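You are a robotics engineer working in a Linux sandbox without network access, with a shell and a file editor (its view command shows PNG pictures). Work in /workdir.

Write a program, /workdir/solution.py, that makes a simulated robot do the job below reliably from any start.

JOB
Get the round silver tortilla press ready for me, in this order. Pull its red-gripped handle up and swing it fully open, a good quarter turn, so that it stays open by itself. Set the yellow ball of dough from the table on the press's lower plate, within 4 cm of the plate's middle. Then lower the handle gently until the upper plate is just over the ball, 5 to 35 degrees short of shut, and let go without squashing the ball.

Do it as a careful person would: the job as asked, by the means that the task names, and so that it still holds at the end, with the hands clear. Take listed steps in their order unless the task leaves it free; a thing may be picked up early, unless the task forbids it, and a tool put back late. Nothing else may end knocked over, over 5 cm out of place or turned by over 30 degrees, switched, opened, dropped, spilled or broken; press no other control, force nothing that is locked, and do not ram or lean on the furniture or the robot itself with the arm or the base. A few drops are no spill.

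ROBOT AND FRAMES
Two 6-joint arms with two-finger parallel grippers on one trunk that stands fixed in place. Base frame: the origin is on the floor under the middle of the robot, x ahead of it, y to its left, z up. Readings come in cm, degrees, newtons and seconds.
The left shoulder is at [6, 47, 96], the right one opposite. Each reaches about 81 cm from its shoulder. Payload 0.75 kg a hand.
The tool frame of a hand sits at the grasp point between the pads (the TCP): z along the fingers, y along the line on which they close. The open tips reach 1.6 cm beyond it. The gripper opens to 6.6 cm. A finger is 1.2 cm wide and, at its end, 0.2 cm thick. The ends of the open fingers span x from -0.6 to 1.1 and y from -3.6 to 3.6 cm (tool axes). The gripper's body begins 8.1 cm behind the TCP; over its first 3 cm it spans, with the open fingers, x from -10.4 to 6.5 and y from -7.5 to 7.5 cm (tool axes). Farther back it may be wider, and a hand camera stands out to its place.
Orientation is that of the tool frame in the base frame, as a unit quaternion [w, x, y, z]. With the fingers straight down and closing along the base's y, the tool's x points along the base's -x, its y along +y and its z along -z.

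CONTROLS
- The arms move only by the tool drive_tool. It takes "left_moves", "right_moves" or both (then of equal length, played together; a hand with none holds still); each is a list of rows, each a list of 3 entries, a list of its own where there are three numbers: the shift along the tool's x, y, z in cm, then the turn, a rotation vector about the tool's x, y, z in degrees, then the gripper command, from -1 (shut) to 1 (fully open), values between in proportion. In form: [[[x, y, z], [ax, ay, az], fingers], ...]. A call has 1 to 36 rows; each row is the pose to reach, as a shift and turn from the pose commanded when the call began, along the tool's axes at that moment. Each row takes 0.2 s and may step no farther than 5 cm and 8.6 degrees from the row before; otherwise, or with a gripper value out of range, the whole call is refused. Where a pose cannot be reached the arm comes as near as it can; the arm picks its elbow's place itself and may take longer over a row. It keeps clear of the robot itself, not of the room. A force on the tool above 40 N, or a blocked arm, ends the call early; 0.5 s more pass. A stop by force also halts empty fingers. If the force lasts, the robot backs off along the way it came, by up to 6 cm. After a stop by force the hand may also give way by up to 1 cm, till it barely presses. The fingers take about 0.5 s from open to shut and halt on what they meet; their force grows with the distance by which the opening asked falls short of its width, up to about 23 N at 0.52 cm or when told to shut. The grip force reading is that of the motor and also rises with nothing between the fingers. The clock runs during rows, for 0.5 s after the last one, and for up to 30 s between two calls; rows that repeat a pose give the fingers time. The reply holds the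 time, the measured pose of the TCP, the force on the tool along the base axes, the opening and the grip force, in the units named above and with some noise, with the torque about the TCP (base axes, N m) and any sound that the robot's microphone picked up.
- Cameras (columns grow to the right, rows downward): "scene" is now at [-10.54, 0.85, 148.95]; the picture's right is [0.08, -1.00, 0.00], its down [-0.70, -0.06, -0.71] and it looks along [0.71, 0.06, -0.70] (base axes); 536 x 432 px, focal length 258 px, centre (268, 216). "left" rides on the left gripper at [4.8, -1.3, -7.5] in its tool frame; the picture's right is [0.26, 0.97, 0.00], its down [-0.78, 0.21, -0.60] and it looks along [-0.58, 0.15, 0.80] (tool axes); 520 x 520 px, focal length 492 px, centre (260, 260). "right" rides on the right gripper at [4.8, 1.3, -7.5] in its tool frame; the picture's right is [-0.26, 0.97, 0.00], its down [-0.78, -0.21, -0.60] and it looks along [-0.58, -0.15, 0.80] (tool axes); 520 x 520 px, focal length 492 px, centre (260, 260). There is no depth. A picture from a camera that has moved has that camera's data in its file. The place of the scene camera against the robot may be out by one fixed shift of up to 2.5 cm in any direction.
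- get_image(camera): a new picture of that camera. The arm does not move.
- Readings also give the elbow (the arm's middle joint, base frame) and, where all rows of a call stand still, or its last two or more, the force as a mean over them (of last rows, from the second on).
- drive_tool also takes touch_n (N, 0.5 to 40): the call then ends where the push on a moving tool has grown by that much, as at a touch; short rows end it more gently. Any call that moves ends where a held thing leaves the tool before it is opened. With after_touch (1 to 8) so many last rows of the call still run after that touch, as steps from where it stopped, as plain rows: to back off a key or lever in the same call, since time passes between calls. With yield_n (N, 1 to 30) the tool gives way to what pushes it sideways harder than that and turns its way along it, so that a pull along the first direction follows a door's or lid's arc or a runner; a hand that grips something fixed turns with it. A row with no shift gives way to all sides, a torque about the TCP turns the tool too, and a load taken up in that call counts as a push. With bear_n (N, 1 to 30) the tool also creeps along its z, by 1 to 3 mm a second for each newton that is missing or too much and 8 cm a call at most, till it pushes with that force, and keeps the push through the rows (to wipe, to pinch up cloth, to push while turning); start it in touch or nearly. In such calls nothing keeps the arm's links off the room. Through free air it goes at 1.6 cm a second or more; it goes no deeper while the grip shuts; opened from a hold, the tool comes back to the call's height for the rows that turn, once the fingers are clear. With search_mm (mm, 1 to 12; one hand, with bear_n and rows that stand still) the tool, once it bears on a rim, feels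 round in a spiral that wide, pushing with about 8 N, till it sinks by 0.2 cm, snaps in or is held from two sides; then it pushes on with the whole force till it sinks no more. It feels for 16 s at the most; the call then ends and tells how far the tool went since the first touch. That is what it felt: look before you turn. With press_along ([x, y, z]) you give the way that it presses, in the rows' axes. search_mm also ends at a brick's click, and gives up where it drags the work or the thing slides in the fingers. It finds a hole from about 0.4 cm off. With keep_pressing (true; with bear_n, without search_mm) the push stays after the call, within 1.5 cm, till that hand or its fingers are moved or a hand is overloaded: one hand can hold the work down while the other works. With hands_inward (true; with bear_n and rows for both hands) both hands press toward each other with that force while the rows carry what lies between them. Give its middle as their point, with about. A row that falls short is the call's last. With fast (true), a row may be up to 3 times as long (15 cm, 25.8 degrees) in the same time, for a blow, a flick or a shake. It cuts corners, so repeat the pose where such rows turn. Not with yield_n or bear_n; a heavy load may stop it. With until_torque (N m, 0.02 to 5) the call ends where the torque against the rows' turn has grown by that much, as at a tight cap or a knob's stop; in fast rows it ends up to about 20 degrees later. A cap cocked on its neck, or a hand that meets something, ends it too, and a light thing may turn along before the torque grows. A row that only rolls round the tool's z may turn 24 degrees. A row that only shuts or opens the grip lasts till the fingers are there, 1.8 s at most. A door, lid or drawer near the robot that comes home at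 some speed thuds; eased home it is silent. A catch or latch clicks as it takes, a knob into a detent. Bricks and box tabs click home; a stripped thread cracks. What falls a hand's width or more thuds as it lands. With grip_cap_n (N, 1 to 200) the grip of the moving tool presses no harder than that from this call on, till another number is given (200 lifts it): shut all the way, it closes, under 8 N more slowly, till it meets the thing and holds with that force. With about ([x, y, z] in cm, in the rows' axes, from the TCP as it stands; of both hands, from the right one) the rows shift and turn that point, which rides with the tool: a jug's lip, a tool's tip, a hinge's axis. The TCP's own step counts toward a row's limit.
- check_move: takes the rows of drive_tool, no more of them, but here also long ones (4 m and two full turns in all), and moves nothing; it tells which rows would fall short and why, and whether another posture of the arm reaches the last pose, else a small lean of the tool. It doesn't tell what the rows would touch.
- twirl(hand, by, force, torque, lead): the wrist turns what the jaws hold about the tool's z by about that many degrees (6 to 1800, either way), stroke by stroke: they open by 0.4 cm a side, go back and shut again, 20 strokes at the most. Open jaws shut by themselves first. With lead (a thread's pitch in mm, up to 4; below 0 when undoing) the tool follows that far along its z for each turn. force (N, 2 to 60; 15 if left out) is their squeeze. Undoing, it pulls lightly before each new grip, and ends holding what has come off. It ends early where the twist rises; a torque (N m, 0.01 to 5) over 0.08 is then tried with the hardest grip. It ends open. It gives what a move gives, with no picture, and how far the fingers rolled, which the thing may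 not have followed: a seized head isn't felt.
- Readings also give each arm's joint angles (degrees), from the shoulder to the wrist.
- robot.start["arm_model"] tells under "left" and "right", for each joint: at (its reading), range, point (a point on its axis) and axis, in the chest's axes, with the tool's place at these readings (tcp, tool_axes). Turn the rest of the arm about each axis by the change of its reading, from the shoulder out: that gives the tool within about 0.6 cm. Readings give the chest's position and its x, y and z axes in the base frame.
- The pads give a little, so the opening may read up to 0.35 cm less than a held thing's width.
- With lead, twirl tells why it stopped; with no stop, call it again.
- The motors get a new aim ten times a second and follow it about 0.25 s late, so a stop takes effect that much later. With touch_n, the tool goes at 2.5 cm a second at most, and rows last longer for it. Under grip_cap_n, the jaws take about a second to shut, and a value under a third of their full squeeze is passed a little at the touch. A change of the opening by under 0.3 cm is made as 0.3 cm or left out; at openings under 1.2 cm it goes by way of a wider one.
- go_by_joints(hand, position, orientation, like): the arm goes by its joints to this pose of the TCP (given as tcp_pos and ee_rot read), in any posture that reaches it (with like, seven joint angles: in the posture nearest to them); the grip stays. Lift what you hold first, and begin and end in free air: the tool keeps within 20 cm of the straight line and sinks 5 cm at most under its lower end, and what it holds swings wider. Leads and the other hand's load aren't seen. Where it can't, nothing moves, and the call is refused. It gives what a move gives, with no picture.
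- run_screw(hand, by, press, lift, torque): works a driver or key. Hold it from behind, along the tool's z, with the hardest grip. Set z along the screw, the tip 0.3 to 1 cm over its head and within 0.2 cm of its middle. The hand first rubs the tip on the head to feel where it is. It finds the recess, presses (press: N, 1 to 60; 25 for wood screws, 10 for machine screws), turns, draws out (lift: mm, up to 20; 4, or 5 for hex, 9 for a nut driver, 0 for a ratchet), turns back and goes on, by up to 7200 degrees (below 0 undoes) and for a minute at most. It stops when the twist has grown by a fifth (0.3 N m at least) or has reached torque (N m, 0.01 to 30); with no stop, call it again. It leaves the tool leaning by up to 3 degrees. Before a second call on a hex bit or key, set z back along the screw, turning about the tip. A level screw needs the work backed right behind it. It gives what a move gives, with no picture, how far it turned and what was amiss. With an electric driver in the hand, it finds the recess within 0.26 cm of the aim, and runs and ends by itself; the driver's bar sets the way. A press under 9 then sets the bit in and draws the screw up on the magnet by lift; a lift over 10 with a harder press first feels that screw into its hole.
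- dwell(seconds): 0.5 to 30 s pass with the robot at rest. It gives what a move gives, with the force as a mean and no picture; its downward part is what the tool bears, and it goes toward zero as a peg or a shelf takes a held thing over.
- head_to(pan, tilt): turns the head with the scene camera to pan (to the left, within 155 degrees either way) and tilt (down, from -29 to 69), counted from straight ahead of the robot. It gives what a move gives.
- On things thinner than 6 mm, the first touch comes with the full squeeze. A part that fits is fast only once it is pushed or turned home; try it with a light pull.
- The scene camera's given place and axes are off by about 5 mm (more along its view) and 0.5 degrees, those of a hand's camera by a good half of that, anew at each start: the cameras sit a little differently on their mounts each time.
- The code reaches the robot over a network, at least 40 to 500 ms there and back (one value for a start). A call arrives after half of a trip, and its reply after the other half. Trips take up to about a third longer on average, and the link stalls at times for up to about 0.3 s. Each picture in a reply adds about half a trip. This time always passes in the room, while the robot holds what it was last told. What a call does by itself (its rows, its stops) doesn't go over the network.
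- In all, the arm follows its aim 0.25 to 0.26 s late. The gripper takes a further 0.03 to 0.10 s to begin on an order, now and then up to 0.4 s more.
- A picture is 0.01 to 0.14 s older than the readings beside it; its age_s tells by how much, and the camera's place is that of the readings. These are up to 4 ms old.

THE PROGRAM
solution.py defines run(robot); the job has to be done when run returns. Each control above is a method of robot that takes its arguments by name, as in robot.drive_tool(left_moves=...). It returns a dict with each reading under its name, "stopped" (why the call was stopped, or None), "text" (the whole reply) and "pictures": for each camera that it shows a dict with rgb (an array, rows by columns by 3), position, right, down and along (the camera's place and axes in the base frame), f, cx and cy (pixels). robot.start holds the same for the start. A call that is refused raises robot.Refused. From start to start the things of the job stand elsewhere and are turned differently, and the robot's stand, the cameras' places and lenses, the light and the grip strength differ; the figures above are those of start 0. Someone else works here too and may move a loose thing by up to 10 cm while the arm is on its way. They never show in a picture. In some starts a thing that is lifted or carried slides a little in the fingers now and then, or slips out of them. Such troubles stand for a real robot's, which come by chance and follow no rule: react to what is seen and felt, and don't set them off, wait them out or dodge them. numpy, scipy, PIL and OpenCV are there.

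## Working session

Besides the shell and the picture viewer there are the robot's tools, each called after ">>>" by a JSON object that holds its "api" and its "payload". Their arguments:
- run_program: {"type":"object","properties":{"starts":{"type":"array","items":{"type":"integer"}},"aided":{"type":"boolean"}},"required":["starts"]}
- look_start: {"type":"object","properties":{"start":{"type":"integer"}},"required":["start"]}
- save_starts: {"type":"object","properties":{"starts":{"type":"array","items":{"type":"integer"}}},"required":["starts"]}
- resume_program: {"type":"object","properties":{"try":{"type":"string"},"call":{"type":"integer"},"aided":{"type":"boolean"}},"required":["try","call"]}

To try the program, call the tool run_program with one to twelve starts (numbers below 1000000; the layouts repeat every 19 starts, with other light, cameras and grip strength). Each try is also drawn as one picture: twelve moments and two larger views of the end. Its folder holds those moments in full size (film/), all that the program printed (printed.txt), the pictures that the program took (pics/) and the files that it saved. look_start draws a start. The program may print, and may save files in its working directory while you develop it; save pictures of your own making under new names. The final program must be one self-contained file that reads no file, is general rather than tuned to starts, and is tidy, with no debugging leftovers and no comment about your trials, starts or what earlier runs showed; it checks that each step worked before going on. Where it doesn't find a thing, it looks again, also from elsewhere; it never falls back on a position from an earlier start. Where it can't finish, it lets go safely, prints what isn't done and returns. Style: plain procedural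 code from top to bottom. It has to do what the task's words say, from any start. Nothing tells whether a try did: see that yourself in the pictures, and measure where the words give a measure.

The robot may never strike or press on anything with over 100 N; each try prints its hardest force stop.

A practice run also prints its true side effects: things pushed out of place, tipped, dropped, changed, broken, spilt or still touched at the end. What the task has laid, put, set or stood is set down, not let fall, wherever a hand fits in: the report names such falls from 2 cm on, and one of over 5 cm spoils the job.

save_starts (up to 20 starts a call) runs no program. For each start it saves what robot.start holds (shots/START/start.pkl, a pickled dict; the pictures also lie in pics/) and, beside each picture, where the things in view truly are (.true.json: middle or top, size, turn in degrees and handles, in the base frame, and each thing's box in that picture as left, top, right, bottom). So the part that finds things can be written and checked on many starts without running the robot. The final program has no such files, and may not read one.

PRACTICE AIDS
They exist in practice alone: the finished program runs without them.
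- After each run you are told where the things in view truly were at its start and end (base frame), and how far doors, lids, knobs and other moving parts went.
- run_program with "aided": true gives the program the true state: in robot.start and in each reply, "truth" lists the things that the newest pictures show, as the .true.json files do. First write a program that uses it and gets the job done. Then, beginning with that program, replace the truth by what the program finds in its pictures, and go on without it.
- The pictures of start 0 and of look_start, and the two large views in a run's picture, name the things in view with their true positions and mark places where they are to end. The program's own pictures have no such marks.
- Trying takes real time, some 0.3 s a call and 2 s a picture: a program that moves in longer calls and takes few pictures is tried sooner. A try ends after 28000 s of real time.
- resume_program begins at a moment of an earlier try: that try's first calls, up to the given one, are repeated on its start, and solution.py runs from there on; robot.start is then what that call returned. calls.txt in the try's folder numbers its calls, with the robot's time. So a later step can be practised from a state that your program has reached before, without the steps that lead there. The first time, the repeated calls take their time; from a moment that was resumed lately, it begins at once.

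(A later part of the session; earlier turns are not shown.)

```bash
cd /workdir/dev && cat p2_vision.py
```

```text
# ---------------------------------------------------------------- pictures

def project(pic, points):
    offset = np.asarray(points, float) - pic["position"]
    depth = np.maximum(offset @ pic["along"], 0.5)
    return np.stack([pic["cx"] + pic["f"] * (offset @ pic["right"]) / depth,
                     pic["cy"] + pic["f"] * (offset @ pic["down"]) / depth], -1)


def on_level(pic, pixels, z):
    """Where the rays through these pixels meet the height z."""
    pixels = np.asarray(pixels, float)
    ray = (pic["along"] + (pixels[..., :1] - pic["cx"]) / pic["f"] * pic["right"]
           + (pixels[..., 1:] - pic["cy"]) / pic["f"] * pic["down"])
    return pic["position"] + ray * ((z - pic["position"][2]) / ray[..., 2])[..., None]


def sample(image, pixels, outside=0.0):
    return map_coordinates(image, [pixels[..., 1] - 0.5, pixels[..., 0] - 0.5], order=1, cval=outside)


def shrunk(pic, factor):
    small = cv2.resize(np.asarray(pic["rgb"]), None, fx=1 / factor, fy=1 / factor, interpolation=cv2.INTER_AREA)
    return dict(pic, rgb=small, **{key: pic[key] / factor for key in ("f", "cx", "cy")})


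def log_colours(pic, blur):
    smooth = cv2.GaussianBlur(np.asarray(pic["rgb"], np.float32), (0, 0), blur)
    return np.moveaxis(np.log(smooth + 10.0), -1, 0)


def redness(pic, blur):
    red, green, blue = log_colours(pic, blur)
    return red - green - 1.5 * abs(green - blue)


def yellowness(pic, blur):
    red, green, blue = log_colours(pic, blur)
    return green - blue - 1.5 * abs(red - green)


def edge_normals(pixels):
    """Unit normals of a line of pixels, to the right as the line runs."""
    way = np.gradient(pixels, axis=-2)
    return way[..., ::-1] * [1, -1] / norm(way)[..., None]


def refine(score, start, spreads, axes=np.eye(3)):
    """Climb a score by ever finer random tries. score takes the tries and their spread."""
    rng, best = np.random.default_rng(0), np.asarray(start, float)
    for spread in spreads:
        tries = best + np.vstack([np.zeros(len(best)), spread * rng.normal(size=(150, len(best))) @ axes])
        scores = score(tries, spread)
        best = tries[np.argmax(scores)]
    return best, scores.max()


def press_edges():
    """Short strokes (from, to) along the edges of the base, the plate and the lever."""
    def strokes(corners, counts):
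        pairs = zip(corners, np.roll(corners, -1, axis=0), counts)
        line = np.vstack([np.linspace(a, b, n, endpoint=False) for a, b, n in pairs])
        return np.stack([line, np.roll(line, -1, axis=0)], axis=1)

    (x0, y0, _), (x1, y1, z) = BASE
    base = strokes(np.array([[x0, y0, z], [x1, y0, z], [x1, y1, z], [x0, y1, z]]), [14, 20, 14, 20])
    plate = strokes(ring(PLATE_RADIUS, PLATE_Z, 40), [1] * 40)
    lid = strokes(ring(PLATE_RADIUS, LID_Z, 40), [1] * 40)
    rod = np.linspace([0, 6.0, 5.6], [0, 11.5, 6.55], 6)
    rod = np.vstack([np.stack([rod[:-1], rod[1:]], axis=1) + [x, 0, 0] for x in (-0.7, 0.7)])
    return np.vstack([base, plate]), np.vstack([lid, rod])


def press_match(pic, slopes, red, glare, guesses):
    """How well each guess (x, y, yaw, lever angle) agrees with the edges and the red in a picture."""
    def pixels(points):
        origin = np.c_[guesses[:, :2], np.full(len(guesses), TABLE_Z)]
        return project(pic, origin[:, None] + points @ inverse(turn("z", guesses[:, 2])))

    def lever(points):
        return PIVOT + (points.reshape(-1, 3) - PIVOT) @ inverse(turn("x", guesses[:, 3]))

    fixed, moving = press_edges()
    ends = np.concatenate([pixels(fixed.reshape(-1, 3)), pixels(lever(moving))], axis=1)
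    middle, way = (ends[:, ::2] + ends[:, 1::2]) / 2, ends[:, 1::2] - ends[:, ::2]
    way /= norm(way)[..., None] + 1e-9
    strength = 0.0
    for by_row, by_column in slopes:
        dv, du = sample(by_row, middle), sample(by_column, middle)
        across, along = du * way[..., 1] - dv * way[..., 0], du * way[..., 0] + dv * way[..., 1]
        strength = strength + across ** 2 - along ** 2
    strength = np.sqrt(np.maximum(strength, 0))
    edges = np.maximum(strength / (strength + 0.03), 0.25 * sample(glare, middle)).mean(axis=1)

    spots = [(x, y, 0) for x in (0, -2.8, 2.8) for y in np.linspace(-3.9, 3.9, 7)] + [(0, -5.3, 0), (0, 5.3, 0)]
    seen = sample(red, pixels(lever(GRIP + rotate(turn("x", GRIP_SLOPE), spots))))
    return edges + 0.3 * (seen[:, :7].mean(axis=1) - seen[:, 7:21].mean(axis=1) - 0.5 * seen[:, 21:].mean(axis=1))


def find_press(pic, known=None, least=0.5):
    """The press and its lever's angle in a picture taken from above, or None."""
    red = np.clip(redness(pic, 0.7) / 0.6, 0, 1)
    glare = np.clip((np.min(log_colours(pic, 1.0), axis=0) - 5.48) / 0.07, 0, 1)
    count, _, stats, centres = cv2.connectedComponentsWithStats((red > 0.55).astype(np.uint8))
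    yaws = np.arange(-180, 180, 4.0) if known is None else known.yaw + np.arange(-20, 21, 2.0)
    angles = np.arange(0, FULLY_OPEN + 1, 7.5 if known is None else 2.5)
    yaw, angle = (grid.ravel() for grid in np.meshgrid(yaws, angles))
    grip = rotate(turn("z", yaw), swung(GRIP, angle))
    guesses = [np.empty((0, 4))]
    if known is not None:
        guesses.append(np.c_[np.tile(known.origin[:2], (len(yaw), 1)), yaw, angle])
    for i in range(1, count):
        origin = on_level(pic, centres[i] + 0.5, TABLE_Z + grip[:, 2]) - grip
        area = stats[i, cv2.CC_STAT_AREA] * (norm(origin + grip - pic["position"]) / pic["f"]) ** 2
        likely = (area > 7) & (area < 60) & (abs(origin[:, 0] - 42) < 22) & (abs(origin[:, 1]) < 25)
        if known is not None:
            likely &= norm(origin[:, :2] - known.origin[:2]) < 15
        guesses.append(np.c_[origin[:, :2], yaw, angle][likely])
    guesses = np.vstack(guesses)
    if not len(guesses):
        return None

    def slopes_at(blur):
        r, g, b = log_colours(pic, blur)
        return [np.gradient(0.6 * g), np.gradient(1.5 * (r - b))]

    def match(tries, _):
        beyond = np.maximum(abs(tries[:, 3] - FULLY_OPEN / 2) - FULLY_OPEN / 2 - 2, 0)
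        turned = 0 if known is None else np.maximum(abs(tries[:, 2] - known.yaw) - 2, 0)
        return press_match(pic, slopes, red, glare, tries) - 0.01 * beyond - 0.005 * turned

    slopes = slopes_at(1.5)
    ranked = guesses[np.argsort(-match(guesses, None))]
    slopes = slopes_at(0.9)
    fits = [refine(match, guess, np.geomspace(1.0, 0.08, 7), np.diag([0.7, 0.7, 2, 2.5])) for guess in ranked[:4]]
    (x, y, yaw, angle), score = max(fits, key=lambda fit: fit[1])
    if score < least:
        return None
    return SimpleNamespace(origin=np.array([x, y, TABLE_Z]), yaw=yaw, angle=angle if angle > 4 else 0.0, match=score)


def ball_match(pic, places, hidden=None):
    """How much yellower than its surroundings a ball at each place looks."""
    middle = project(pic, places)
    size = BALL_RADIUS * pic["f"] / np.maximum((places - pic["position"]) @ pic["along"], 3.0)
    blur = float(np.clip(np.median(size) / 12, 0.7, 2.5))
    yellow, light = yellowness(pic, blur), log_colours(pic, blur)[1]
    if hidden is not None:
        yellow[hidden] = np.nan

    def values(image, radius, count):
        return sample(image, middle[:, None] + size[:, None, None] * ring(radius, 0, count)[:, :2], np.nan)

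    def quantile(rows, share):
        seen = np.isfinite(rows).sum(axis=1)
        value = np.sort(rows, axis=1)[np.arange(len(rows)), (share * np.maximum(seen - 1, 0)).astype(int)]
        return np.where(seen >= 0.4 * rows.shape[1], value, np.nan)

    inner = np.hstack([values(yellow, 0.25, 5), values(yellow, 0.62, 12)])
    outer = values(yellow, 1.4, 24)
    darker = quantile(values(light, 1.4, 12), 0.5) - quantile(values(light, 0.4, 7), 0.7)
    score = quantile(inner, 0.15) - quantile(outer, 0.85) - 0.5 * np.maximum(darker - 0.15, 0)
    return np.nan_to_num(score, nan=-1.0)


def rest_height(press, places):
    """Height of the ball's middle where it rests at these places: on table, base or lower plate."""
    local = to_press(press, places)
    on_base = np.all((local[..., :2] > BASE[0, :2]) & (local[..., :2] < BASE[1, :2]), axis=-1)
    floor = np.where(norm(local[..., :2]) < PLATE_RADIUS, PLATE_Z, np.where(on_base, BASE[1, 2], 0.0))
    return press.origin[2] + floor + BALL_HALF_HEIGHT


def find_ball(pic, press, hidden=None):
    """The ball's middle in a picture of the table round the press, or None."""
    x, y = np.meshgrid(np.arange(-17, 20, 0.4), np.arange(-52, 22, 0.4))
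    places = press.origin + np.c_[x.ravel(), y.ravel(), np.zeros(x.size)]
    places[:, 2] = rest_height(press, places)
    score = ball_match(pic, places, hidden)
    best = np.argmax(score)
    if score[best] < 0.08:
        return None
    near = (norm(places[:, :2] - places[best, :2]) < 2) & (score > 0.6 * score[best])
    return np.r_[places[near, :2].mean(axis=0), places[best, 2]]


def finger_mask(pic, pos, rot, opening):
    """The pixels that the hand's own fingers cover, with a margin."""
    mask = np.zeros(pic["rgb"].shape[:2], np.uint8)
    for side in (-1, 1):
        corners = [(x, side * (opening / 2 + y), z)
                   for z, xs, ys in ((1.7, (-0.6, 0.7), (0, 0.25)), (-4.5, (-2.6, 2.8), (0, 2.6)))
                   for x in xs for y in ys]
        pixels = project(pic, pos + np.array(corners) @ rot.T)
        cv2.fillConvexPoly(mask, cv2.convexHull(np.round(pixels).astype(np.int32)), 1)
    return cv2.dilate(mask, np.ones((35, 35), np.uint8)) > 0


def outline(mask, hidden, seed):
    """Free boundary pixels of the patch of a mask that most overlaps the convex polygon seed."""
    mask = cv2.morphologyEx(mask.astype(np.uint8), cv2.MORPH_OPEN, np.ones((5, 5), np.uint8))
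    count, labels = cv2.connectedComponents(mask)
    wanted = cv2.fillConvexPoly(np.zeros_like(mask), cv2.convexHull(np.round(seed).astype(np.int32)), 1)
    overlap = np.bincount(labels[wanted > 0], minlength=count + 1)[1:]
    if overlap.max() < 150:
        return np.empty((0, 2))
    patch = (labels == 1 + np.argmax(overlap)).astype(np.uint8)
    contours, _ = cv2.findContours(patch, cv2.RETR_EXTERNAL, cv2.CHAIN_APPROX_NONE)
    points = max(contours, key=len)[:, 0]
    inside = np.all((points > 3) & (points < np.array(mask.shape[::-1]) - 4), axis=1)
    return points[inside & ~hidden[points[:, 1], points[:, 0]]][::2] + 0.5


def fit_outline(pic, points, shape, start, doubt):
    """Fit the parameters of a convex shape to boundary pixels; also gives the share that fits."""
    def misses(values):
        corners = project(pic, shape(values))
        corners = corners[cv2.convexHull(corners.astype(np.float32), returnPoints=False)[:, 0]]
        sides = np.roll(corners, -1, axis=0) - corners
        normals = np.c_[sides[:, 1], -sides[:, 0]] / norm(sides)[:, None]
        return (points @ normals.T - (corners * normals).sum(axis=1)).max(axis=1) + 0.5

    values = np.array(start, float)
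    for loss, scale in (("soft_l1", 6.0), ("cauchy", 2.0)):
        values = least_squares(lambda v: np.r_[misses(v), 4 * (v - start) / doubt], values,
                               loss=loss, f_scale=scale, x_scale=doubt, max_nfev=40).x
    return values, np.mean(abs(misses(values)) < 4)


def locate_grip(pic, hidden, middle, axes, doubt):
    """The grip's middle and axes from a hand camera, given where it is expected; or None."""
    octagon = ring(GRIP_RADIUS, 0, 8) @ turn("z", 22.5)
    corners = np.vstack([octagon[:, [0, 2, 1]] + [0, end * GRIP_LENGTH / 2, 0] for end in (-1, 1)])

    def leaning(values):
        return axes @ as_matrix([values[3], 0, values[4]])

    def shape(values):
        return values[:3] + corners @ leaning(values).T

    seed = project(pic, middle + np.vstack([corners + [x, 0, z] for x in (-doubt, doubt)
                                            for z in (-doubt, doubt)]) @ axes.T)
    points = outline(redness(pic, 1.0) > 0.3, hidden, seed)
    if len(points) < 60:
        return None
    values, share = fit_outline(pic, points, shape, np.r_[middle, 0, 0], np.r_[[doubt] * 3, 4, 4])
    if share < 0.7 or norm(values[:3] - middle) > 4 * doubt + 1 or norm(values[3:]) > 25:
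        return None
    return values[:3], leaning(values)


def locate_ball(pic, hidden, middle, doubt):
    """The ball's middle from a hand camera, given where it is expected; or None."""
    red, green, blue = log_colours(pic, 1.0)
    colours = np.where(hidden, np.nan, [0.5 * green, 2 * (green - blue), 3 * (red - green)])
    shape = np.vstack([ring(BALL_RADIUS, 0), *(ring(BALL_END_RADIUS, z * BALL_HALF_HEIGHT) for z in (-1, 1))])
    sight = middle - pic["position"]

    def outline_match(places, spread):
        pixels = project(pic, places[0] + shape)
        hull = cv2.convexHull(pixels.astype(np.float32), returnPoints=False)[:, 0]
        hull = np.r_[hull, hull[0]]
        way = np.r_[0, np.cumsum(norm(np.diff(pixels[hull], axis=0)))]
        rim = np.stack([np.interp(np.linspace(0, way[-1], 80), way, c) for c in shape[hull].T], -1)
        pixels = project(pic, places[:, None] + rim)
        gap = max(0.7 * spread * pic["f"] / norm(sight), 2.0) * edge_normals(pixels[0])
        step = np.stack([sample(c, pixels - gap, np.nan) - sample(c, pixels + gap, np.nan) for c in colours], -1)
        yellower = step[..., 1] - step[..., 2]
        match = norm(step) / (norm(step) + 0.12) + 0.5 * yellower / (abs(yellower) + 0.2)
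        return np.nansum(match, axis=1) / np.maximum(np.isfinite(match).sum(axis=1), 40)

    steps = np.linspace(-doubt, doubt, 21)
    places = middle + np.array(list(itertools.product(steps, steps, (-1, 0, 1))))
    axes = np.array([pic["right"], pic["down"], 0.7 * sight / BALL_RADIUS])
    fits = [refine(outline_match, start, np.geomspace(0.4, 0.02, 8), axes)
            for start in (middle, places[np.argmax(ball_match(pic, places, hidden))])]
    found, match = max(fits, key=lambda fit: fit[1])
    locate_ball.match = match
    return found if match > 0.7 and abs(found[2] - middle[2]) < 4.5 else None


def camera_error(pic, pos, rot, hand, opening):
    """How far a hand camera is from its given place, in the tool frame, judged by its open fingers."""
    light = np.log(cv2.GaussianBlur(np.max(pic["rgb"], axis=2).astype(np.float32), (0, 0), 1.2) + 10)
    edges, sides = [], []
    for side in (-1, 1):
        corners = np.array([[1.57, 0.52, -1.0], [0.84, 0.02, 1.62], [-0.17, 0, 1.62], [-0.69, 0, -2.0]])
        corners[3, 0] -= 0.24 * side * SIDE[hand]
        corners[:, 1] = side * (corners[:, 1] + opening / 2)
        edges += list(np.linspace(corners[:-1], corners[1:], 12, axis=1)[:, 1:-1])
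        sides += [-side] * 3

    def contrast(errors, spread):
        pixels = project(pic, pos + (np.array(edges) - errors[:, None, None]) @ rot.T)
        gap = max(30 * spread, 1.2) * np.array(sides)[:, None, None] * edge_normals(pixels)
        step = sample(light, pixels + gap, np.nan) - sample(light, pixels - gap, np.nan)
        return np.nan_to_num(step).clip(-1, 1).mean(axis=(1, 2))

    error, match = refine(contrast, np.zeros(3), np.geomspace(0.3, 0.01, 9))
    camera_error.match = match
    return error if match > 0.25 and norm(error) < 1.3 else np.zeros(3)
```

```bash
cd /workdir/dev && cat p3_plan.py p4_move.py
```

```text
# ---------------------------------------------------------------- planning

def line(start, end, step, degrees=6.0):
    """Poses on the straight way from one pose to another, without the first."""
    twist = as_vector(start[1].T @ end[1])
    count = int(max(norm(end[0] - start[0]) / step, norm(twist) / degrees)) + 1
    shares = np.linspace(0, 1, count + 1)[1:]
    return start[0] + np.outer(shares, end[0] - start[0]), start[1] @ as_matrix(np.outer(shares, twist))


def spaced(pos, rot, step, degrees=6.0):
    """Poses picked from a fine path so that no step is much longer than given."""
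    turned = norm(as_vector(inverse(rot[:-1]) @ rot[1:]))
    way = np.r_[0, np.cumsum(np.maximum(norm(np.diff(pos, axis=0)) / step, turned / degrees))]
    shares = np.linspace(0, 1, int(way[-1]) + 4)[1:]
    shares = shares - 0.04 * np.sin(2 * np.pi * shares)
    picks = np.minimum(np.searchsorted(way, shares * way[-1]), len(way) - 1)
    return pos[picks], rot[picks]


def plan_travel(hand, start, goal, press):
    """Poses from one pose to another, joint by joint, round whatever is in the way; or None."""
    rng = np.random.default_rng(0)
    first, last = posture(hand, *start)[0], posture(hand, *goal)[0]
    vias = [(first + last) / 2]
    for spread in (0.3, 0.6, 1.0):
        vias += list(vias[0] + spread * rng.normal(size=(50, 6)) * [25, 25, 25, 25, 25, 15])
    vias = np.clip(vias, [-30, -60, 30, -170, 14, -170], [90, 66, 160, 170, 122, 170])

    def paths(vias, count):
        s = np.linspace(0, 1, count)[:, None]
        bulge = vias[:, None] - (first + last) / 2
        return forward(hand, first + s * (last - first) + 4 * s * (1 - s) * bulge)

    pos, rot = paths(vias, 25)
    free = clearance(hand, pos, rot, press, press.angle, "travel")
    wanted = np.minimum.reduce([np.full(free.shape, 6.0), free[:, :1] + 0.3 * norm(pos - pos[:, :1]),
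                                free[:, -1:] + 0.3 * norm(pos - pos[:, -1:])])
    lack = (wanted - free).max(axis=1)
    outside = np.maximum(np.max(-pos[..., 1] * SIDE[hand], axis=1) - 25, 0)
    best = np.argmin(30 * (lack + outside) + norm(np.diff(pos, axis=1)).sum(axis=1))
    if lack[best] > 3:
        return None
    pos, rot = paths(vias[best:best + 1], 600)
    return spaced(pos[0], rot[0], 2.8)


def on_grip(press, hold, angles):
    """Tool poses that hold the grip at these angles of the lever.

    A hold is (swing round the grip, lean along it, roll, place along it, drift). The drift is swing
    that is added on the way up, with the grip turning between the fingers; it lengthens the reach.
    """
    swing, lean, roll, along, drift = np.moveaxis(np.asarray(hold, float)[..., None], -2, 0)
    angles = np.atleast_1d(angles)
    axes = grip_axes(press, angles)
    swing = swing + drift * np.clip((angles - 20) / (STAYS_UP - 20), 0, 1)
    rot = axes @ turn("y", -swing) @ turn("x", -lean) @ DOWN @ turn("z", roll + 90)
    middle = from_press(press, swung(GRIP, angles))
    return middle + along[..., None] * axes[..., 1] - rotate(rot, GRIP_HELD), rot


def lever_angle(press, hold, pos):
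    """The lever's angle when a hand that holds it is at this place."""
    angles = np.arange(-10, 120, 0.25)
    return angles[np.argmin(norm(on_grip(press, hold, angles)[0] - pos))]


def plan_stroke(hand, press, end, marks):
    """The merit of the hold that takes the lever to this angle with most to spare, and that hold.

    marks are (hold, bonus) pairs that favour or shun the holds like them. A stroke down, or one with
    drift, needs a hold from the side, with one finger under the grip.
    """
    lowering = end < press.angle
    holds = np.array(list(itertools.product(np.arange(15, 91, 7.5), np.arange(-25, 16, 5), (0, 180),
                                            (-2.7, -1.3, 0, 2), (0, 20, 40, 55, 70))))
    holds = holds[holds[:, 0] >= (45 if lowering else 30 * (holds[:, 4] > 0))]
    stroke = np.linspace(press.angle, end, 12)
    angles = np.r_[stroke[0], stroke[0], stroke, stroke[-1]]
    backs = np.vstack([GRIP_LOOKS, np.zeros((len(stroke), 3)), [0, 0, RETREAT]])
    pos, rot = on_grip(press, holds, angles)
    pos = pos - rotate(rot, backs)
    spare = ease(hand, pos, rot)
    fit = spare > 0
    if fit.any():
        free = [clearance(hand, pos[fit, i], rot[fit, i], press, angle, "handle") for i, angle in enumerate(angles)]
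        spare[fit] = np.minimum(spare[fit], np.min(free, axis=0) - 1.4)
    liking = ((0.012 if lowering else 0.003) * holds[:, 0] - 0.01 * abs(holds[:, 1])
              - 0.07 * abs(holds[:, 3]) - 0.01 * holds[:, 4] * np.maximum(45 / holds[:, 0], 1) ** 2)
    for hold, bonus in marks:
        liking += bonus * (norm((holds - hold) / [16, 11, 90, 3, 60]) < 1)
    merit = np.where(spare > 0, np.minimum(spare, 2.0) + liking, -9.0)
    return merit.max(), tuple(holds[np.argmax(merit)])


def plan_carry(press, ball, grasp, place):
    """A low way for the held ball round the open lever to over a place.

    Gives its merit, which is mostly the room to spare, and the tool's places and axes.
    """
    low = ball[2] + 2.5
    begin = to_press(press, np.r_[ball[:2], low])
    end = to_press(press, np.r_[place[:2], max(low, place[2] + 1.8)])
    routes = [(0.0, np.linspace(begin, end, 5))]
    for back, front, rise in itertools.product((8, 14, 20, 26), (9, 11, 13, 15), (0, 2, 5, 9)):
        y = min(begin[1], PIVOT[1] - back)
        corners = [begin, [begin[0], y, begin[2]], [-front, y, begin[2] + rise],
                   [-front, -3, end[2] + max(rise - 2, 0)], end]
        routes.append((0.12 * rise + 0.01 * back + 0.08 * (front - 9), corners))
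    steps = np.linspace(0, 4, 17)

    def between(corners):
        return np.stack([np.interp(steps, range(5), c) for c in np.transpose(corners)], -1)

    turns = np.array([(0, 0, a, a, a + b) for a in range(-180, 181, 15) for b in (0, -25, 25)])
    rot, turning = turn("z", between(turns.T).T) @ grasp, 0.002 * abs(np.diff(turns)).sum(axis=1)
    best = (-9.0, None, None)
    for cost, corners in sorted(routes, key=lambda route: route[0]):
        if best[0] > 2.2 - cost:
            break
        pos = from_press(press, between(corners)) - rotate(rot, BALL_HELD)
        spare = np.minimum(ease("right", pos, rot), 2.5)
        fit = (spare > 0) & (spare - cost - turning > best[0])
        free = clearance("right", pos[fit], rot[fit], press, press.angle, "carry")
        spare[fit] = np.minimum(spare[fit], free.min(axis=1))
        merit = np.where(fit & (spare > 0), spare - cost - turning, -9.0)
        i = np.argmax(merit)
        if merit[i] > best[0]:
            best = (merit[i], pos[i], rot[i])
    return best


def plan_pick(press, ball, place):
    """The merit of the best grasp of the ball by which it can be set at a place, and the tool's axes."""
    tilt, heading, roll = np.array(list(itertools.product((10, 22, 34, 46), range(0, 360, 15), (0, 180)))).T
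    rot = turn("z", heading) @ turn("y", -tilt) @ DOWN @ turn("z", roll)
    backs = np.vstack([BALL_LOOKS, BALL_HELD])
    rots = np.broadcast_to(rot[:, None], (len(rot), len(backs), 3, 3))
    pos = ball - rotate(rots, backs)
    spare = np.minimum(ease("right", pos, rots), clearance("right", pos, rots, press, press.angle, "ball").min(axis=1))
    liking = 0.3 * np.cos(np.radians(heading)) - 0.02 * abs(tilt - 26)
    plans = [(-9.0, 0)]
    for kind in itertools.product(set(tilt), set(roll)):
        score = np.where((tilt == kind[0]) & (roll == kind[1]), np.minimum(spare, 2.5) + liking, -9)
        i = np.argmax(score)
        if spare[i] > 0 and score[i] + 2.5 > max(plans)[0]:
            carry, way, _ = plan_carry(press, ball, rot[i], place)
            if way is not None:
                plans.append((score[i] + carry, i))
    return max(plans)[0], rot[max(plans)[1]]


def plan_look(press, spot):
    """A pose of the right hand from which its camera has a free view of the table round a spot."""
    tilt, heading = np.array(list(itertools.product(range(0, 41, 10), range(-60, 91, 15)))).T
    rot = turn("z", heading) @ turn("y", -tilt) @ DOWN
    pos = spot - rotate(rot, TABLE_LOOK)
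    sight = to_press(press, np.linspace(pos, spot, 10)[:-2])
    spare = np.min([ease("right", pos[:, None], rot[:, None]), press_distance(sight, press.angle).min(axis=0) - 1,
                    clearance("right", pos, rot, press, press.angle, "travel") - 3], axis=0)
    best = np.argmax(np.minimum(spare, 3) - 0.02 * tilt - 0.01 * abs(heading))
    return pos[best], rot[best]
# ---------------------------------------------------------------- moving

def tool_pose(rig, hand):
    w, x, y, z = rig.reading[hand + "_ee_rot"]
    return np.array(rig.reading[hand + "_tcp_pos"], float), Rotation.from_quat([x, y, z, w]).as_matrix()


def opening(rig, hand):
    return rig.reading[hand + "_gripper_width"]


def drive(rig, hand, pos, rot, jaws=None, **options):
    """Play one row for each pose. Tells whether the arm got through all of them."""
    jaws = np.broadcast_to(rig.jaws[hand] if jaws is None else jaws, len(pos))
    for first in range(0, len(pos), 22):
        part = slice(first, first + 22)
        here, axes = rig.aim[hand]
        rows = [[shift.tolist(), twist.tolist(), float(jaw)] for shift, twist, jaw
                in zip((pos[part] - here) @ axes, as_vector(axes.T @ rot[part]), jaws[part])]
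        rig.reading = rig.robot.drive_tool(**{hand + "_moves": rows}, **options)
        rig.jaws[hand] = rows[-1][2]
        if rig.reading["stopped"] or "out of reach" in rig.reading["text"]:
            rig.aim[hand] = tool_pose(rig, hand)
            return False
        rig.aim[hand] = pos[part][-1], rot[part][-1]
    return True


def set_jaws(rig, hand, jaws, **options):
    """Move the fingers through these commands, one a row, while the hand stands still."""
    pos, rot = rig.aim[hand]
    return drive(rig, hand, np.tile(pos, (len(jaws), 1)), np.tile(rot, (len(jaws), 1, 1)), jaws, **options)


def lead(rig, hand):
    """By how much the command is ahead of the soft arm: a shift and a turn."""
    (pos, rot), (aim_pos, aim_rot) = tool_pose(rig, hand), rig.aim[hand]
    shift, twist = aim_pos - pos, as_vector(aim_rot @ rot.T)
    return shift / max(norm(shift) / 3.0, 1.0), as_matrix(twist / max(norm(twist) / 4.0, 1.0))


def glide(rig, hand, pos, rot, step=1.0):
    """Go straight to a pose, keeping the command's lead so that the hand itself gets there."""
    shift, twist = lead(rig, hand)
    return drive(rig, hand, *line(rig.aim[hand], (pos + shift, twist @ rot), step))


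def settle(rig, hand, pos, rot, within=0.25, step=1.0):
    """Go straight to a pose and make up for what the arm falls short. Tells whether it is there."""
    for _ in range(4):
        if norm(pos - tool_pose(rig, hand)[0]) < within or not glide(rig, hand, pos, rot, step):
            break
    return norm(pos - tool_pose(rig, hand)[0]) < within + 0.6


def back_off(rig, hand, distance=RETREAT):
    pos, rot = tool_pose(rig, hand)
    return glide(rig, hand, pos - distance * rot[:, 2], rot)


def follow(rig, hand, pos, rot):
    """Play a path, and take it up again where joint friction has set off a stop. Tells whether it got through."""
    holding = opening(rig, hand)
    for _ in range(3):
        if drive(rig, hand, pos, rot):
            return True
        here, axes = tool_pose(rig, hand)
        done = np.argmin(norm(pos - here) + norm(as_vector(axes.T @ rot)) / 10)
        if opening(rig, hand) < holding - 0.7 or norm(pos[done] - here) > 3:
            break
        join = line((here, axes), (pos[done], rot[done]), 0.7, 3.0)
        pos, rot = np.concatenate([join[0], pos[done + 1:]]), np.concatenate([join[1], rot[done + 1:]])
    return False


def travel(rig, hand, pos, rot, press):
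    """Go to a pose through free air. Tells whether the hand is there."""
    for _ in range(3):
        way = plan_travel(hand, rig.aim[hand], (pos + SAG, rot), press)
        if way is None:
            break
        if drive(rig, hand, *way):
            return True
        here, axes = tool_pose(rig, hand)
        glide(rig, hand, here + [0, 0, 3], axes)
    return False


def park(rig, hand):
    """Bring a hand to rest at the robot's side, out of the scene camera's view of the table."""
    rest = np.array([29.0, 45.0 * SIDE[hand], 110.0])
    if norm(tool_pose(rig, hand)[0] - rest) < 8:
        return
    unseen = SimpleNamespace(origin=np.array([45.0, 0.0, TABLE_Z]), yaw=0.0, angle=0.0)
    if not travel(rig, hand, rest, DOWN, press_for(rig, hand) if rig.press else unseen):
        rig.reading = rig.robot.go_by_joints(hand=hand, position=rest.tolist(), orientation=[0, 0, 1, 0])
        rig.aim[hand] = rest, DOWN


# ---------------------------------------------------------------- looking

def as_arrays(pic):
    return dict(pic, **{key: np.array(pic[key], float) for key in ("position", "right", "down", "along")})


def picture(rig, camera):
    return as_arrays(rig.robot.get_image(camera=camera)["pictures"][camera])


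def hand_picture(rig, hand):
    """A picture from a hand's camera, with the camera's place put right, and the mask of the fingers."""
    pic, (pos, rot) = picture(rig, hand), tool_pose(rig, hand)
    pic["position"] += rot @ rig.camera_error[hand]
    return pic, finger_mask(pic, pos, rot, opening(rig, hand))


def moved(press, shift):
    return SimpleNamespace(origin=press.origin + shift, yaw=press.yaw, angle=press.angle)


def press_for(rig, hand):
    """The press where this arm's readings place it, which is some cm from where the scene camera does."""
    return moved(rig.press, rig.shift[hand])


def survey(rig):
    """Get both arms out of the way and find the press, turning the head as needed. Gives the picture."""
    for hand in SIDE:
        park(rig, hand)
    for view in HEAD_VIEWS:
        if view != rig.view:
            rig.reading, rig.view = rig.robot.head_to(pan=view[0], tilt=view[1]), view
        pic = picture(rig, "scene")
        press = find_press(pic, rig.press)
        if press is not None:
            rig.press = press
            return pic
    raise NotDone("the press can't be found")


def search_ball(rig):
    """Look over the table with the right hand's camera. Gives the ball in the press's frame."""
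    press = press_for(rig, "right")
    for spot in SEARCH_SPOTS:
        if not travel(rig, "right", *plan_look(press, from_press(press, spot)), press):
            continue
        pic, hidden = hand_picture(rig, "right")
        seen = find_press(shrunk(pic, 4), press, 0.25)
        seen = seen if seen and norm(seen.origin - press.origin) < 6 else press
        ball = find_ball(pic, seen, hidden)
        if ball is not None and locate_ball(pic, hidden, ball, 1.0) is not None:
            return to_press(seen, ball)
    raise NotDone("the ball can't be found")


def grip_middle(press):
    return from_press(press, swung(GRIP, press.angle))


def see_grip(rig, hand, press, doubt):
    """The grip's middle as a hand's camera sees it, or None."""
    found = locate_grip(*hand_picture(rig, hand), grip_middle(press), grip_axes(press, press.angle), doubt)
    return found and found[0]


def see_ball(rig, expected, doubt):
    return locate_ball(*hand_picture(rig, "right"), expected, doubt)
```

```bash
cd /workdir/dev && cat p5_steps.py devtail.py build.sh lg.sh
```

```text
# ---------------------------------------------------------------- the handle

def choose_stroke(rig, goal, marks):
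    """The best (hand, hold, end) for taking the lever to an angle, or as far as upright on the way; or None."""
    plans = []
    for hand in SIDE:
        known = [(hold, bonus) for arm, hold, bonus in marks if arm == hand]
        for end, cost in ((goal, 0.0), (STAYS_UP, 0.5 if goal > STAYS_UP else 1.8)):
            if end == goal or min(goal, rig.press.angle + 10) < end < max(goal, rig.press.angle - 10):
                merit, hold = plan_stroke(hand, press_for(rig, hand), end, known)
                plans += [(merit - cost, hand, hold, end)] if merit > -9 else []
    return max(plans)[1:] if plans else None


def sight_grip(rig, goal):
    """Bring a hand before the grip and find the grip with its camera, till plan and view agree.

    Gives the stroke that the hand is set for, or None if it doesn't see the grip.
    """
    marks = list(rig.failed)
    for tries in range(5):
        stroke = choose_stroke(rig, goal, marks)
        hand, hold, _ = stroke or choose_stroke(rig, rig.press.angle, marks) or (None, None, None)
        if hand is None:
            break
        park(rig, "left" if hand == "right" else "right")
        press = press_for(rig, hand)
        (pos,), (rot,) = on_grip(press, hold, press.angle)
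        there = travel(rig, hand, pos - rot @ GRIP_LOOKS[0], rot, press)
        middle = see_grip(rig, hand, press, 3.0) if there else None
        if middle is None:
            rig.failed.append((hand, hold, -1.5))
            return None
        rig.sighted.add(hand)
        for arm in {hand} | (set(SIDE) - rig.sighted):
            rig.shift[arm] = middle - grip_middle(rig.press)
        if stroke and (norm(middle - grip_middle(press)) < 1.2 or tries > 2):
            return stroke
        marks = rig.failed + [(hand, hold, 0.5)]
    raise NotDone("neither hand can move the handle that far")


def holds_grip(rig, hand):
    return 1.5 < opening(rig, hand) < 3.2


def let_go(rig, hand):
    """Take the strain off the arm, open the fingers and draw them back."""
    pos, rot = tool_pose(rig, hand)
    drive(rig, hand, *line(rig.aim[hand], (pos + SAG, rot), 0.5))
    widths = np.linspace(opening(rig, hand), JAW_SPAN, 5)[1:].clip(0, JAW_SPAN)
    set_jaws(rig, hand, np.r_[2 * widths / JAW_SPAN - 1, 1, 1])
    back_off(rig, hand)


def take_grip(rig, hand, hold):
    """Shut a hand round the grip that it has sighted.

    Gives the press as the hand finds it from close by, or None with the hand open and drawn back.
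    """
    press = press_for(rig, hand)
    (pos,), (rot,) = on_grip(press, hold, press.angle)
    there = settle(rig, hand, pos - rot @ GRIP_LOOKS[1], rot, 0.5)
    middle = see_grip(rig, hand, press, 1.0) if there else None
    if middle is not None:
        rig.shift[hand] = middle - grip_middle(rig.press)
        press = press_for(rig, hand)
        (pos,), (rot,) = on_grip(press, hold, press.angle)
        if settle(rig, hand, pos, rot, 0.3):
            set_jaws(rig, hand, [0.5, 0.1, -0.2, -1, -1, -1], grip_cap_n=10 if hold[4] else 200)
            if holds_grip(rig, hand):
                return press
    rig.failed.append((hand, hold, -1.5))
    let_go(rig, hand)
    return None


def swing(rig, hand, press, hold, end, pace):
    """Move the held lever along its arc by so many degrees a row. Tells whether it got to the end."""
    angles = np.linspace(press.angle, end, int(abs(end - press.angle) / pace) + 2)
    pos, rot = on_grip(press, hold, angles)
    fade = np.clip(1 - abs(angles - press.angle) / 30, 0, 1)[:, None]
    pos = pos + SAG + fade * (rig.aim[hand][0] - pos[0] - SAG)
    rot = as_matrix(fade * as_vector(rig.aim[hand][1] @ rot[0].T)) @ rot
    through = follow(rig, hand, pos[1:], rot[1:])
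    press.angle = end if through else lever_angle(press, hold, tool_pose(rig, hand)[0])
    return through and holds_grip(rig, hand)


def stand_lever(rig, hand, press, hold, end):
    """Swing the held lever to an angle where it stays, the last part by what the scene camera shows."""
    way = np.sign(end - press.angle)
    going = swing(rig, hand, press, hold, end - way * min(7, abs(end - press.angle)), 2.5)
    for _ in range(4):
        seen = find_press(picture(rig, "scene"), rig.press, 0.4)
        rig.press.angle = seen.angle if seen and abs(seen.angle - press.angle) < 12 else press.angle
        missing = way * (end - rig.press.angle) - 1
        if not going or missing < 1 or way * (press.angle - end) > 5:
            return going
        going = swing(rig, hand, press, hold, press.angle + way * min(missing, 5), 1.0)
    rig.press.angle = end
    return going


def rest_lever(rig, hand, press, hold):
    """Lower the held lever till the ball bears it. Tells whether that went well.

    For the last part the fingers open and the grip lies on the lower one, so that nothing can push
    it down. The hand camera shows when it parts from that finger.
    """
    if not swing(rig, hand, press, hold, 44.0, 2.0):
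        return False
    pos, rot = tool_pose(rig, hand)
    angle = lever_angle(press, hold, pos)
    press = moved(press, pos - on_grip(press, hold, angle)[0][0])
    up, play = np.sign(rot[2, 1]), JAW_SPAN / 2 - GRIP_RADIUS
    shares = np.r_[0, 0, 0, np.linspace(0, 1, 10)]
    widths = np.where(shares > 0, np.interp(shares, [0, 1], [opening(rig, hand), JAW_SPAN]), 0)
    angles, jaws, deeper, heights = angle - 6 * shares, 2 * widths / JAW_SPAN - 1, 0.0, []
    while angles[-1] > 4:
        pos, rot = on_grip(press, hold, angles)
        pos = pos + SAG + (up * play * shares)[:, None] * rot[:, :, 1] + deeper * rot[:, :, 2]
        here = rig.aim[hand]
        through = drive(rig, hand, pos, rot, jaws) if len(angles) > 5 else drive(rig, hand, *line(here, (pos[-1], rot[-1]), 0.3))
        press.angle = angles[-1]
        pos, rot = tool_pose(rig, hand)
        middle = see_grip(rig, hand, press, 1.0)
        if middle is not None:
            axis = grip_axes(press, press.angle)[:, 1]
            _, across, ahead = (middle + axis * ((pos - middle) @ axis) - pos) @ rot
            heights.append(up * across)
            print("ride", round(press.angle, 1), round(up * across + play, 2), round(ahead, 2), through)
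            if press.angle < 36 and heights[-1] > np.median(heights[:3]) + 1.0:
                break
            deeper += np.clip(0.4 * (ahead - GRIP_HELD[2]), -0.5, 0.5)
        elif press.angle < 20:
            break
        angles, shares, jaws = np.array([press.angle - 3]), np.ones(1), 1.0
    back_off(rig, hand)
    rig.press.angle = 20.0
    return True


def move_lever(rig, goal):
    """Make one stroke of the lever toward an angle, and let go of it where it rests."""
    stroke = sight_grip(rig, goal)
    press = stroke and take_grip(rig, *stroke[:2])
    if not press:
        return
    (hand, hold, end), start = stroke, press.angle
    if end < STAYS_UP and rest_lever(rig, hand, press, hold):
        return
    if end < STAYS_UP or not stand_lever(rig, hand, press, hold, end):
        rig.failed.append((hand, hold, -1.5))
        if holds_grip(rig, hand) and press.angle < STAYS_UP - 3:
            swing(rig, hand, press, hold, min(start + 1, STAYS_UP), 2.0)
            rig.press.angle = press.angle
    let_go(rig, hand)


def open_press(rig):
    rig.failed = []
    for _ in range(8):
        survey(rig)
        if rig.press.angle > FULLY_OPEN - 5:
            return
        move_lever(rig, FULLY_OPEN)
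    raise NotDone("the press doesn't stay fully open")


def lower_lever(rig):
    rig.failed = []
    for _ in range(6):
        move_lever(rig, 17.0)
        survey(rig)
        if rig.press.angle < 5:
            raise NotDone("the press has shut too far")
        if rig.press.angle < 35:
            return
    raise NotDone("the handle isn't lowered far enough")


# ---------------------------------------------------------------- the ball

def holds_ball(rig):
    return 3.6 < opening(rig, "right") < 5.4


def ball_in_hand(rig):
    """Where the held ball lies in the tool frame, or None if the fingers are empty."""
    if not holds_ball(rig):
        return None
    pos, rot = tool_pose(rig, "right")
    found = see_ball(rig, pos + rot @ BALL_HELD, 1.0)
    return BALL_HELD if found is None else (found - pos) @ rot


def take_ball(rig, press, ball, rot):
    """Close the right hand softly on the ball.

    Gives where it lies in the tool frame, or None with the hand open and drawn back.
    """
    if not travel(rig, "right", ball - rot @ BALL_LOOKS[0], rot, press):
        return None
    for doubt, offset in zip((5.0, 2.0, 1.0), [*BALL_LOOKS[1:], BALL_HELD]):
        ball = see_ball(rig, ball, doubt)
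        if ball is None or not settle(rig, "right", ball - rot @ offset, rot, 0.25):
            back_off(rig, "right", 4)
            return None
    set_jaws(rig, "right", [-1] * 10, grip_cap_n=BALL_SQUEEZE)
    held = ball_in_hand(rig)
    if held is None or norm(held - BALL_HELD) > 1.0:
        let_go(rig, "right")
        return None
    return held


def set_ball_down(rig, place, rot):
    """Lower the held ball till its middle is at this place, and open. Tells whether it lies there."""
    for height, within, step in ((1.3, 0.4, 1.0), (0.2, 0.2, 0.3)):
        held = ball_in_hand(rig)
        if held is not None:
            settle(rig, "right", place + [0, 0, height] - rot @ held, rot, within, step)
    if not holds_ball(rig):
        back_off(rig, "right", 4)
    set_jaws(rig, "right", [0.6, 0.8, 1, 1, 1])
    back_off(rig, "right")
    found = see_ball(rig, place, 2.0)
    return found is not None and norm(found[:2] - place[:2]) < 1.8


def move_ball(rig, press, ball, place, rot):
    """Pick the ball up and set it down with its middle at this place. Tells whether it lies there."""
    held = take_ball(rig, press, ball, rot)
    if held is None:
        return False
    pos, axes = tool_pose(rig, "right")
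    miss = pos + axes @ held - ball
    print("miss", miss.round(2), "held", held.round(2))
    offset = miss * ([0.6, 0.6, 0.7] if norm(miss[:2]) < 4.5 else [0, 0, 0.7])
    press, place, ball = moved(press, offset), place + offset, ball + miss
    _, way, axes = plan_carry(press, ball, rot, place)
    if way is None:
        let_go(rig, "right")
        return False
    corners = [rig.aim["right"], *zip(way + SAG, axes)]
    parts = [line(a, b, 0.1, 0.3) for a, b in zip(corners, corners[1:])]
    if follow(rig, "right", *spaced(*map(np.concatenate, zip(*parts)), 1.8)):
        return set_ball_down(rig, place, axes[-1])
    pos, axes = tool_pose(rig, "right")
    below = pos + axes @ held
    set_ball_down(rig, np.r_[below[:2], rest_height(press, below)], axes)
    return False


def load_press(rig):
    middle = np.array([0, 0, PLATE_Z + BALL_HALF_HEIGHT])
    placed = False
    for tries in range(8):
        ball = find_ball(survey(rig), rig.press)
        ball = None if ball is None else to_press(rig.press, ball)
        if rig.press.angle < STAYS_UP:
            raise NotDone("the press has fallen shut")
        if placed if ball is None else norm(ball[:2]) < 2.8:
            return
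        if ball is None or tries % 3 == 2:
            ball = search_ball(rig)
        press = press_for(rig, "right")
        place = middle
        merit, rot = plan_pick(press, from_press(press, ball), from_press(press, place))
        print("merit", round(merit, 1))
        clearing = np.array([np.clip(ball[0], -3, 3), PIVOT[1] - 21, BALL_HALF_HEIGHT])
        if merit < 2.0 and norm(clearing - ball) > 5:
            other_merit, other = plan_pick(press, from_press(press, ball), from_press(press, clearing))
            if other_merit > merit + 1:
                place, merit, rot = clearing, other_merit, other
        if merit <= -9:
            raise NotDone("the ball is out of reach")
        placed = move_ball(rig, press, from_press(press, ball), from_press(press, place), rot) and place is middle
    raise NotDone("the ball isn't on the plate")


# ---------------------------------------------------------------- the job

def run(robot):
    rig = SimpleNamespace(robot=robot, reading=robot.start, view=None, press=None, sighted=set(), failed=[],
                          aim={}, jaws={}, shift={}, camera_error={})
    for hand in SIDE:
        rig.aim[hand], rig.jaws[hand], rig.shift[hand] = tool_pose(rig, hand), 1.0, np.zeros(3)
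        rig.camera_error[hand] = camera_error(as_arrays(robot.start["pictures"][hand]), *tool_pose(rig, hand),
                                              hand, opening(rig, hand))
    try:
        open_press(rig)
        load_press(rig)
        lower_lever(rig)
        print(f"Done: the ball is on the plate and the handle rests {rig.press.angle:.0f} degrees short of shut.")
    except (NotDone, robot.Refused) as problem:
        print("Not done:", problem)


# ---- development logging
import functools, json as _json, pickle as _pickle
_log = open("log.txt", "w")
_truth = {}
def _w(*a):
    print(*a, file=_log, flush=True)
def _f(x):
    if isinstance(x, np.ndarray): return str(np.round(x, 2).tolist()) if x.size <= 4 else f"<{x.shape}>"
    if isinstance(x, SimpleNamespace):
        return f"P({_f(x.origin)} yaw {x.yaw:.1f} ang {x.angle:.1f} {np.round(getattr(x,'match',()),2)})" if hasattr(x, "origin") else ""
    if isinstance(x, dict): return ""
    if isinstance(x, (tuple, list)): return "(" + " ".join(_f(v) for v in x) + ")"
    if isinstance(x, float): return f"{x:.2f}"
    return str(x)
class _Proxy:
    def __init__(s, r): s._r = r; s.start = r.start; s.Refused = r.Refused; s.n = 0
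    def __getattr__(s, k):
        f = getattr(s._r, k)
        def g(**kw):
            s.n += 1
            r = f(**kw)
            if k == "get_image":
                T = {t["name"]: t for t in r.get("truth", [])}; _truth.update(T)
                L, B, P = T.get("tortilla press lever"), T.get("masa ball"), T.get("tortilla press plate")
                _w(f"   #{s.n} pic {kw['camera']}", "| TRUE lever", L and (L["now"], L["pivot"], L["handles"][0]), "plate", P and P.get("top"), "ball", B and (B["centre"], B["size"], B["tilt"]))
            elif k == "drive_tool":
                h = "left" if "left_moves" in kw else "right"
                ex = [l for l in r["text"].split("\n") if not l.startswith(("left_", "right_", "chest", "head pan", "t:", "left joints", "right joints"))]
                _w(f"   #{s.n} t={r['t']} {h} n={len(kw[h+'_moves'])} p={r[h+'_tcp_pos']} F={r[h+'_ft_force']} w={r[h+'_gripper_width']} g={r[h+'_grasp_force']} q={r[h+'_joint angles']}", r["stopped"] or "", ex or "")
            else: _w(f"   #{s.n}", k, kw)
            return r
        return g
def _trace(name):
    f = globals()[name]
    def g(*a, **k):
        r = f(*a, **k)
        _w(name, _f([v for v in a if not isinstance(v, dict)]), "->", _f(r))
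        return r
    globals()[name] = g
def _keep(name):
    f = globals()[name]
    def g(*a, **k):
        r = f(*a, **k)
        _pickle.dump((name, a, r, dict(_truth)), open(f"{name}_{_proxy.n:03d}.pkl", "wb"))
        return r
    globals()[name] = g
for _n in ("find_press", "find_ball", "locate_grip", "locate_ball"): _keep(_n)
for _n in ("find_press", "find_ball", "see_grip", "see_ball", "settle", "travel", "choose_stroke", "plan_pick", "take_grip", "take_ball", "ball_in_hand", "swing", "rest_lever", "search_ball", "set_ball_down", "stand_lever", "camera_error"): _trace(_n)
_run, _print = run, print
def print(*a, **k):
    if "file" in k or str(a[0]).startswith(("Done", "Not")): _print(*a, **k)
    if "file" not in k: _print("PRINT", *a, file=_log, flush=True)
def run(robot):
    global _proxy
    _proxy = _Proxy(robot)
    _run(_proxy)
    if _SIDEVIEW and _rig[0].press.angle < 35:
        rig = _rig[0]; press = press_for(rig, "right")
        rot = turn("z", 20) @ turn("y", -45) @ DOWN @ turn("z", 180)
        if travel(rig, "right", from_press(press, [0, 0, 4.4]) - rot @ [-9, 0, 15], rot, press): picture(rig, "right")
        park(rig, "right")
_SIDEVIEW = True
_rig = []
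_survey = survey
def survey(rig):
    _rig[:] = [rig]
    return _survey(rig)
#!/bin/bash
cd /workdir/dev
cat p1_base.py p2_vision.py p3_plan.py p4_move.py p5_steps.py > vis.py
if [ "$1" = final ]; then cp vis.py ../solution.py; else cat vis.py devtail.py > ../solution.py; fi
python3 -m py_compile ../solution.py && wc -l vis.py
#!/bin/bash
# compact log: lg.sh RUN [from] [to]
sed 's/ q=\[[^]]*\] */ /; s/<(3, 3)>//; s/P([^)]*)) ->/) ->/; s/ plate \[[^]]*\]//; s/, \[4.7, 4.7, 3.2\]//; s/TRUE lever/L/' /workdir/runs/$1/log.txt | sed 's/^\(see_grip\|take_ball\|swing\|plan_pick\|rest_lever\) (\(.*\)P([^)]*)/\1 (\2/' | sed "s/ \['stops so far[^]]*\]//; s/(the readings are from after the stop)//" | sed -n "${2:-1},${3:-9999}p" | cut -c1-${4:-230}
```

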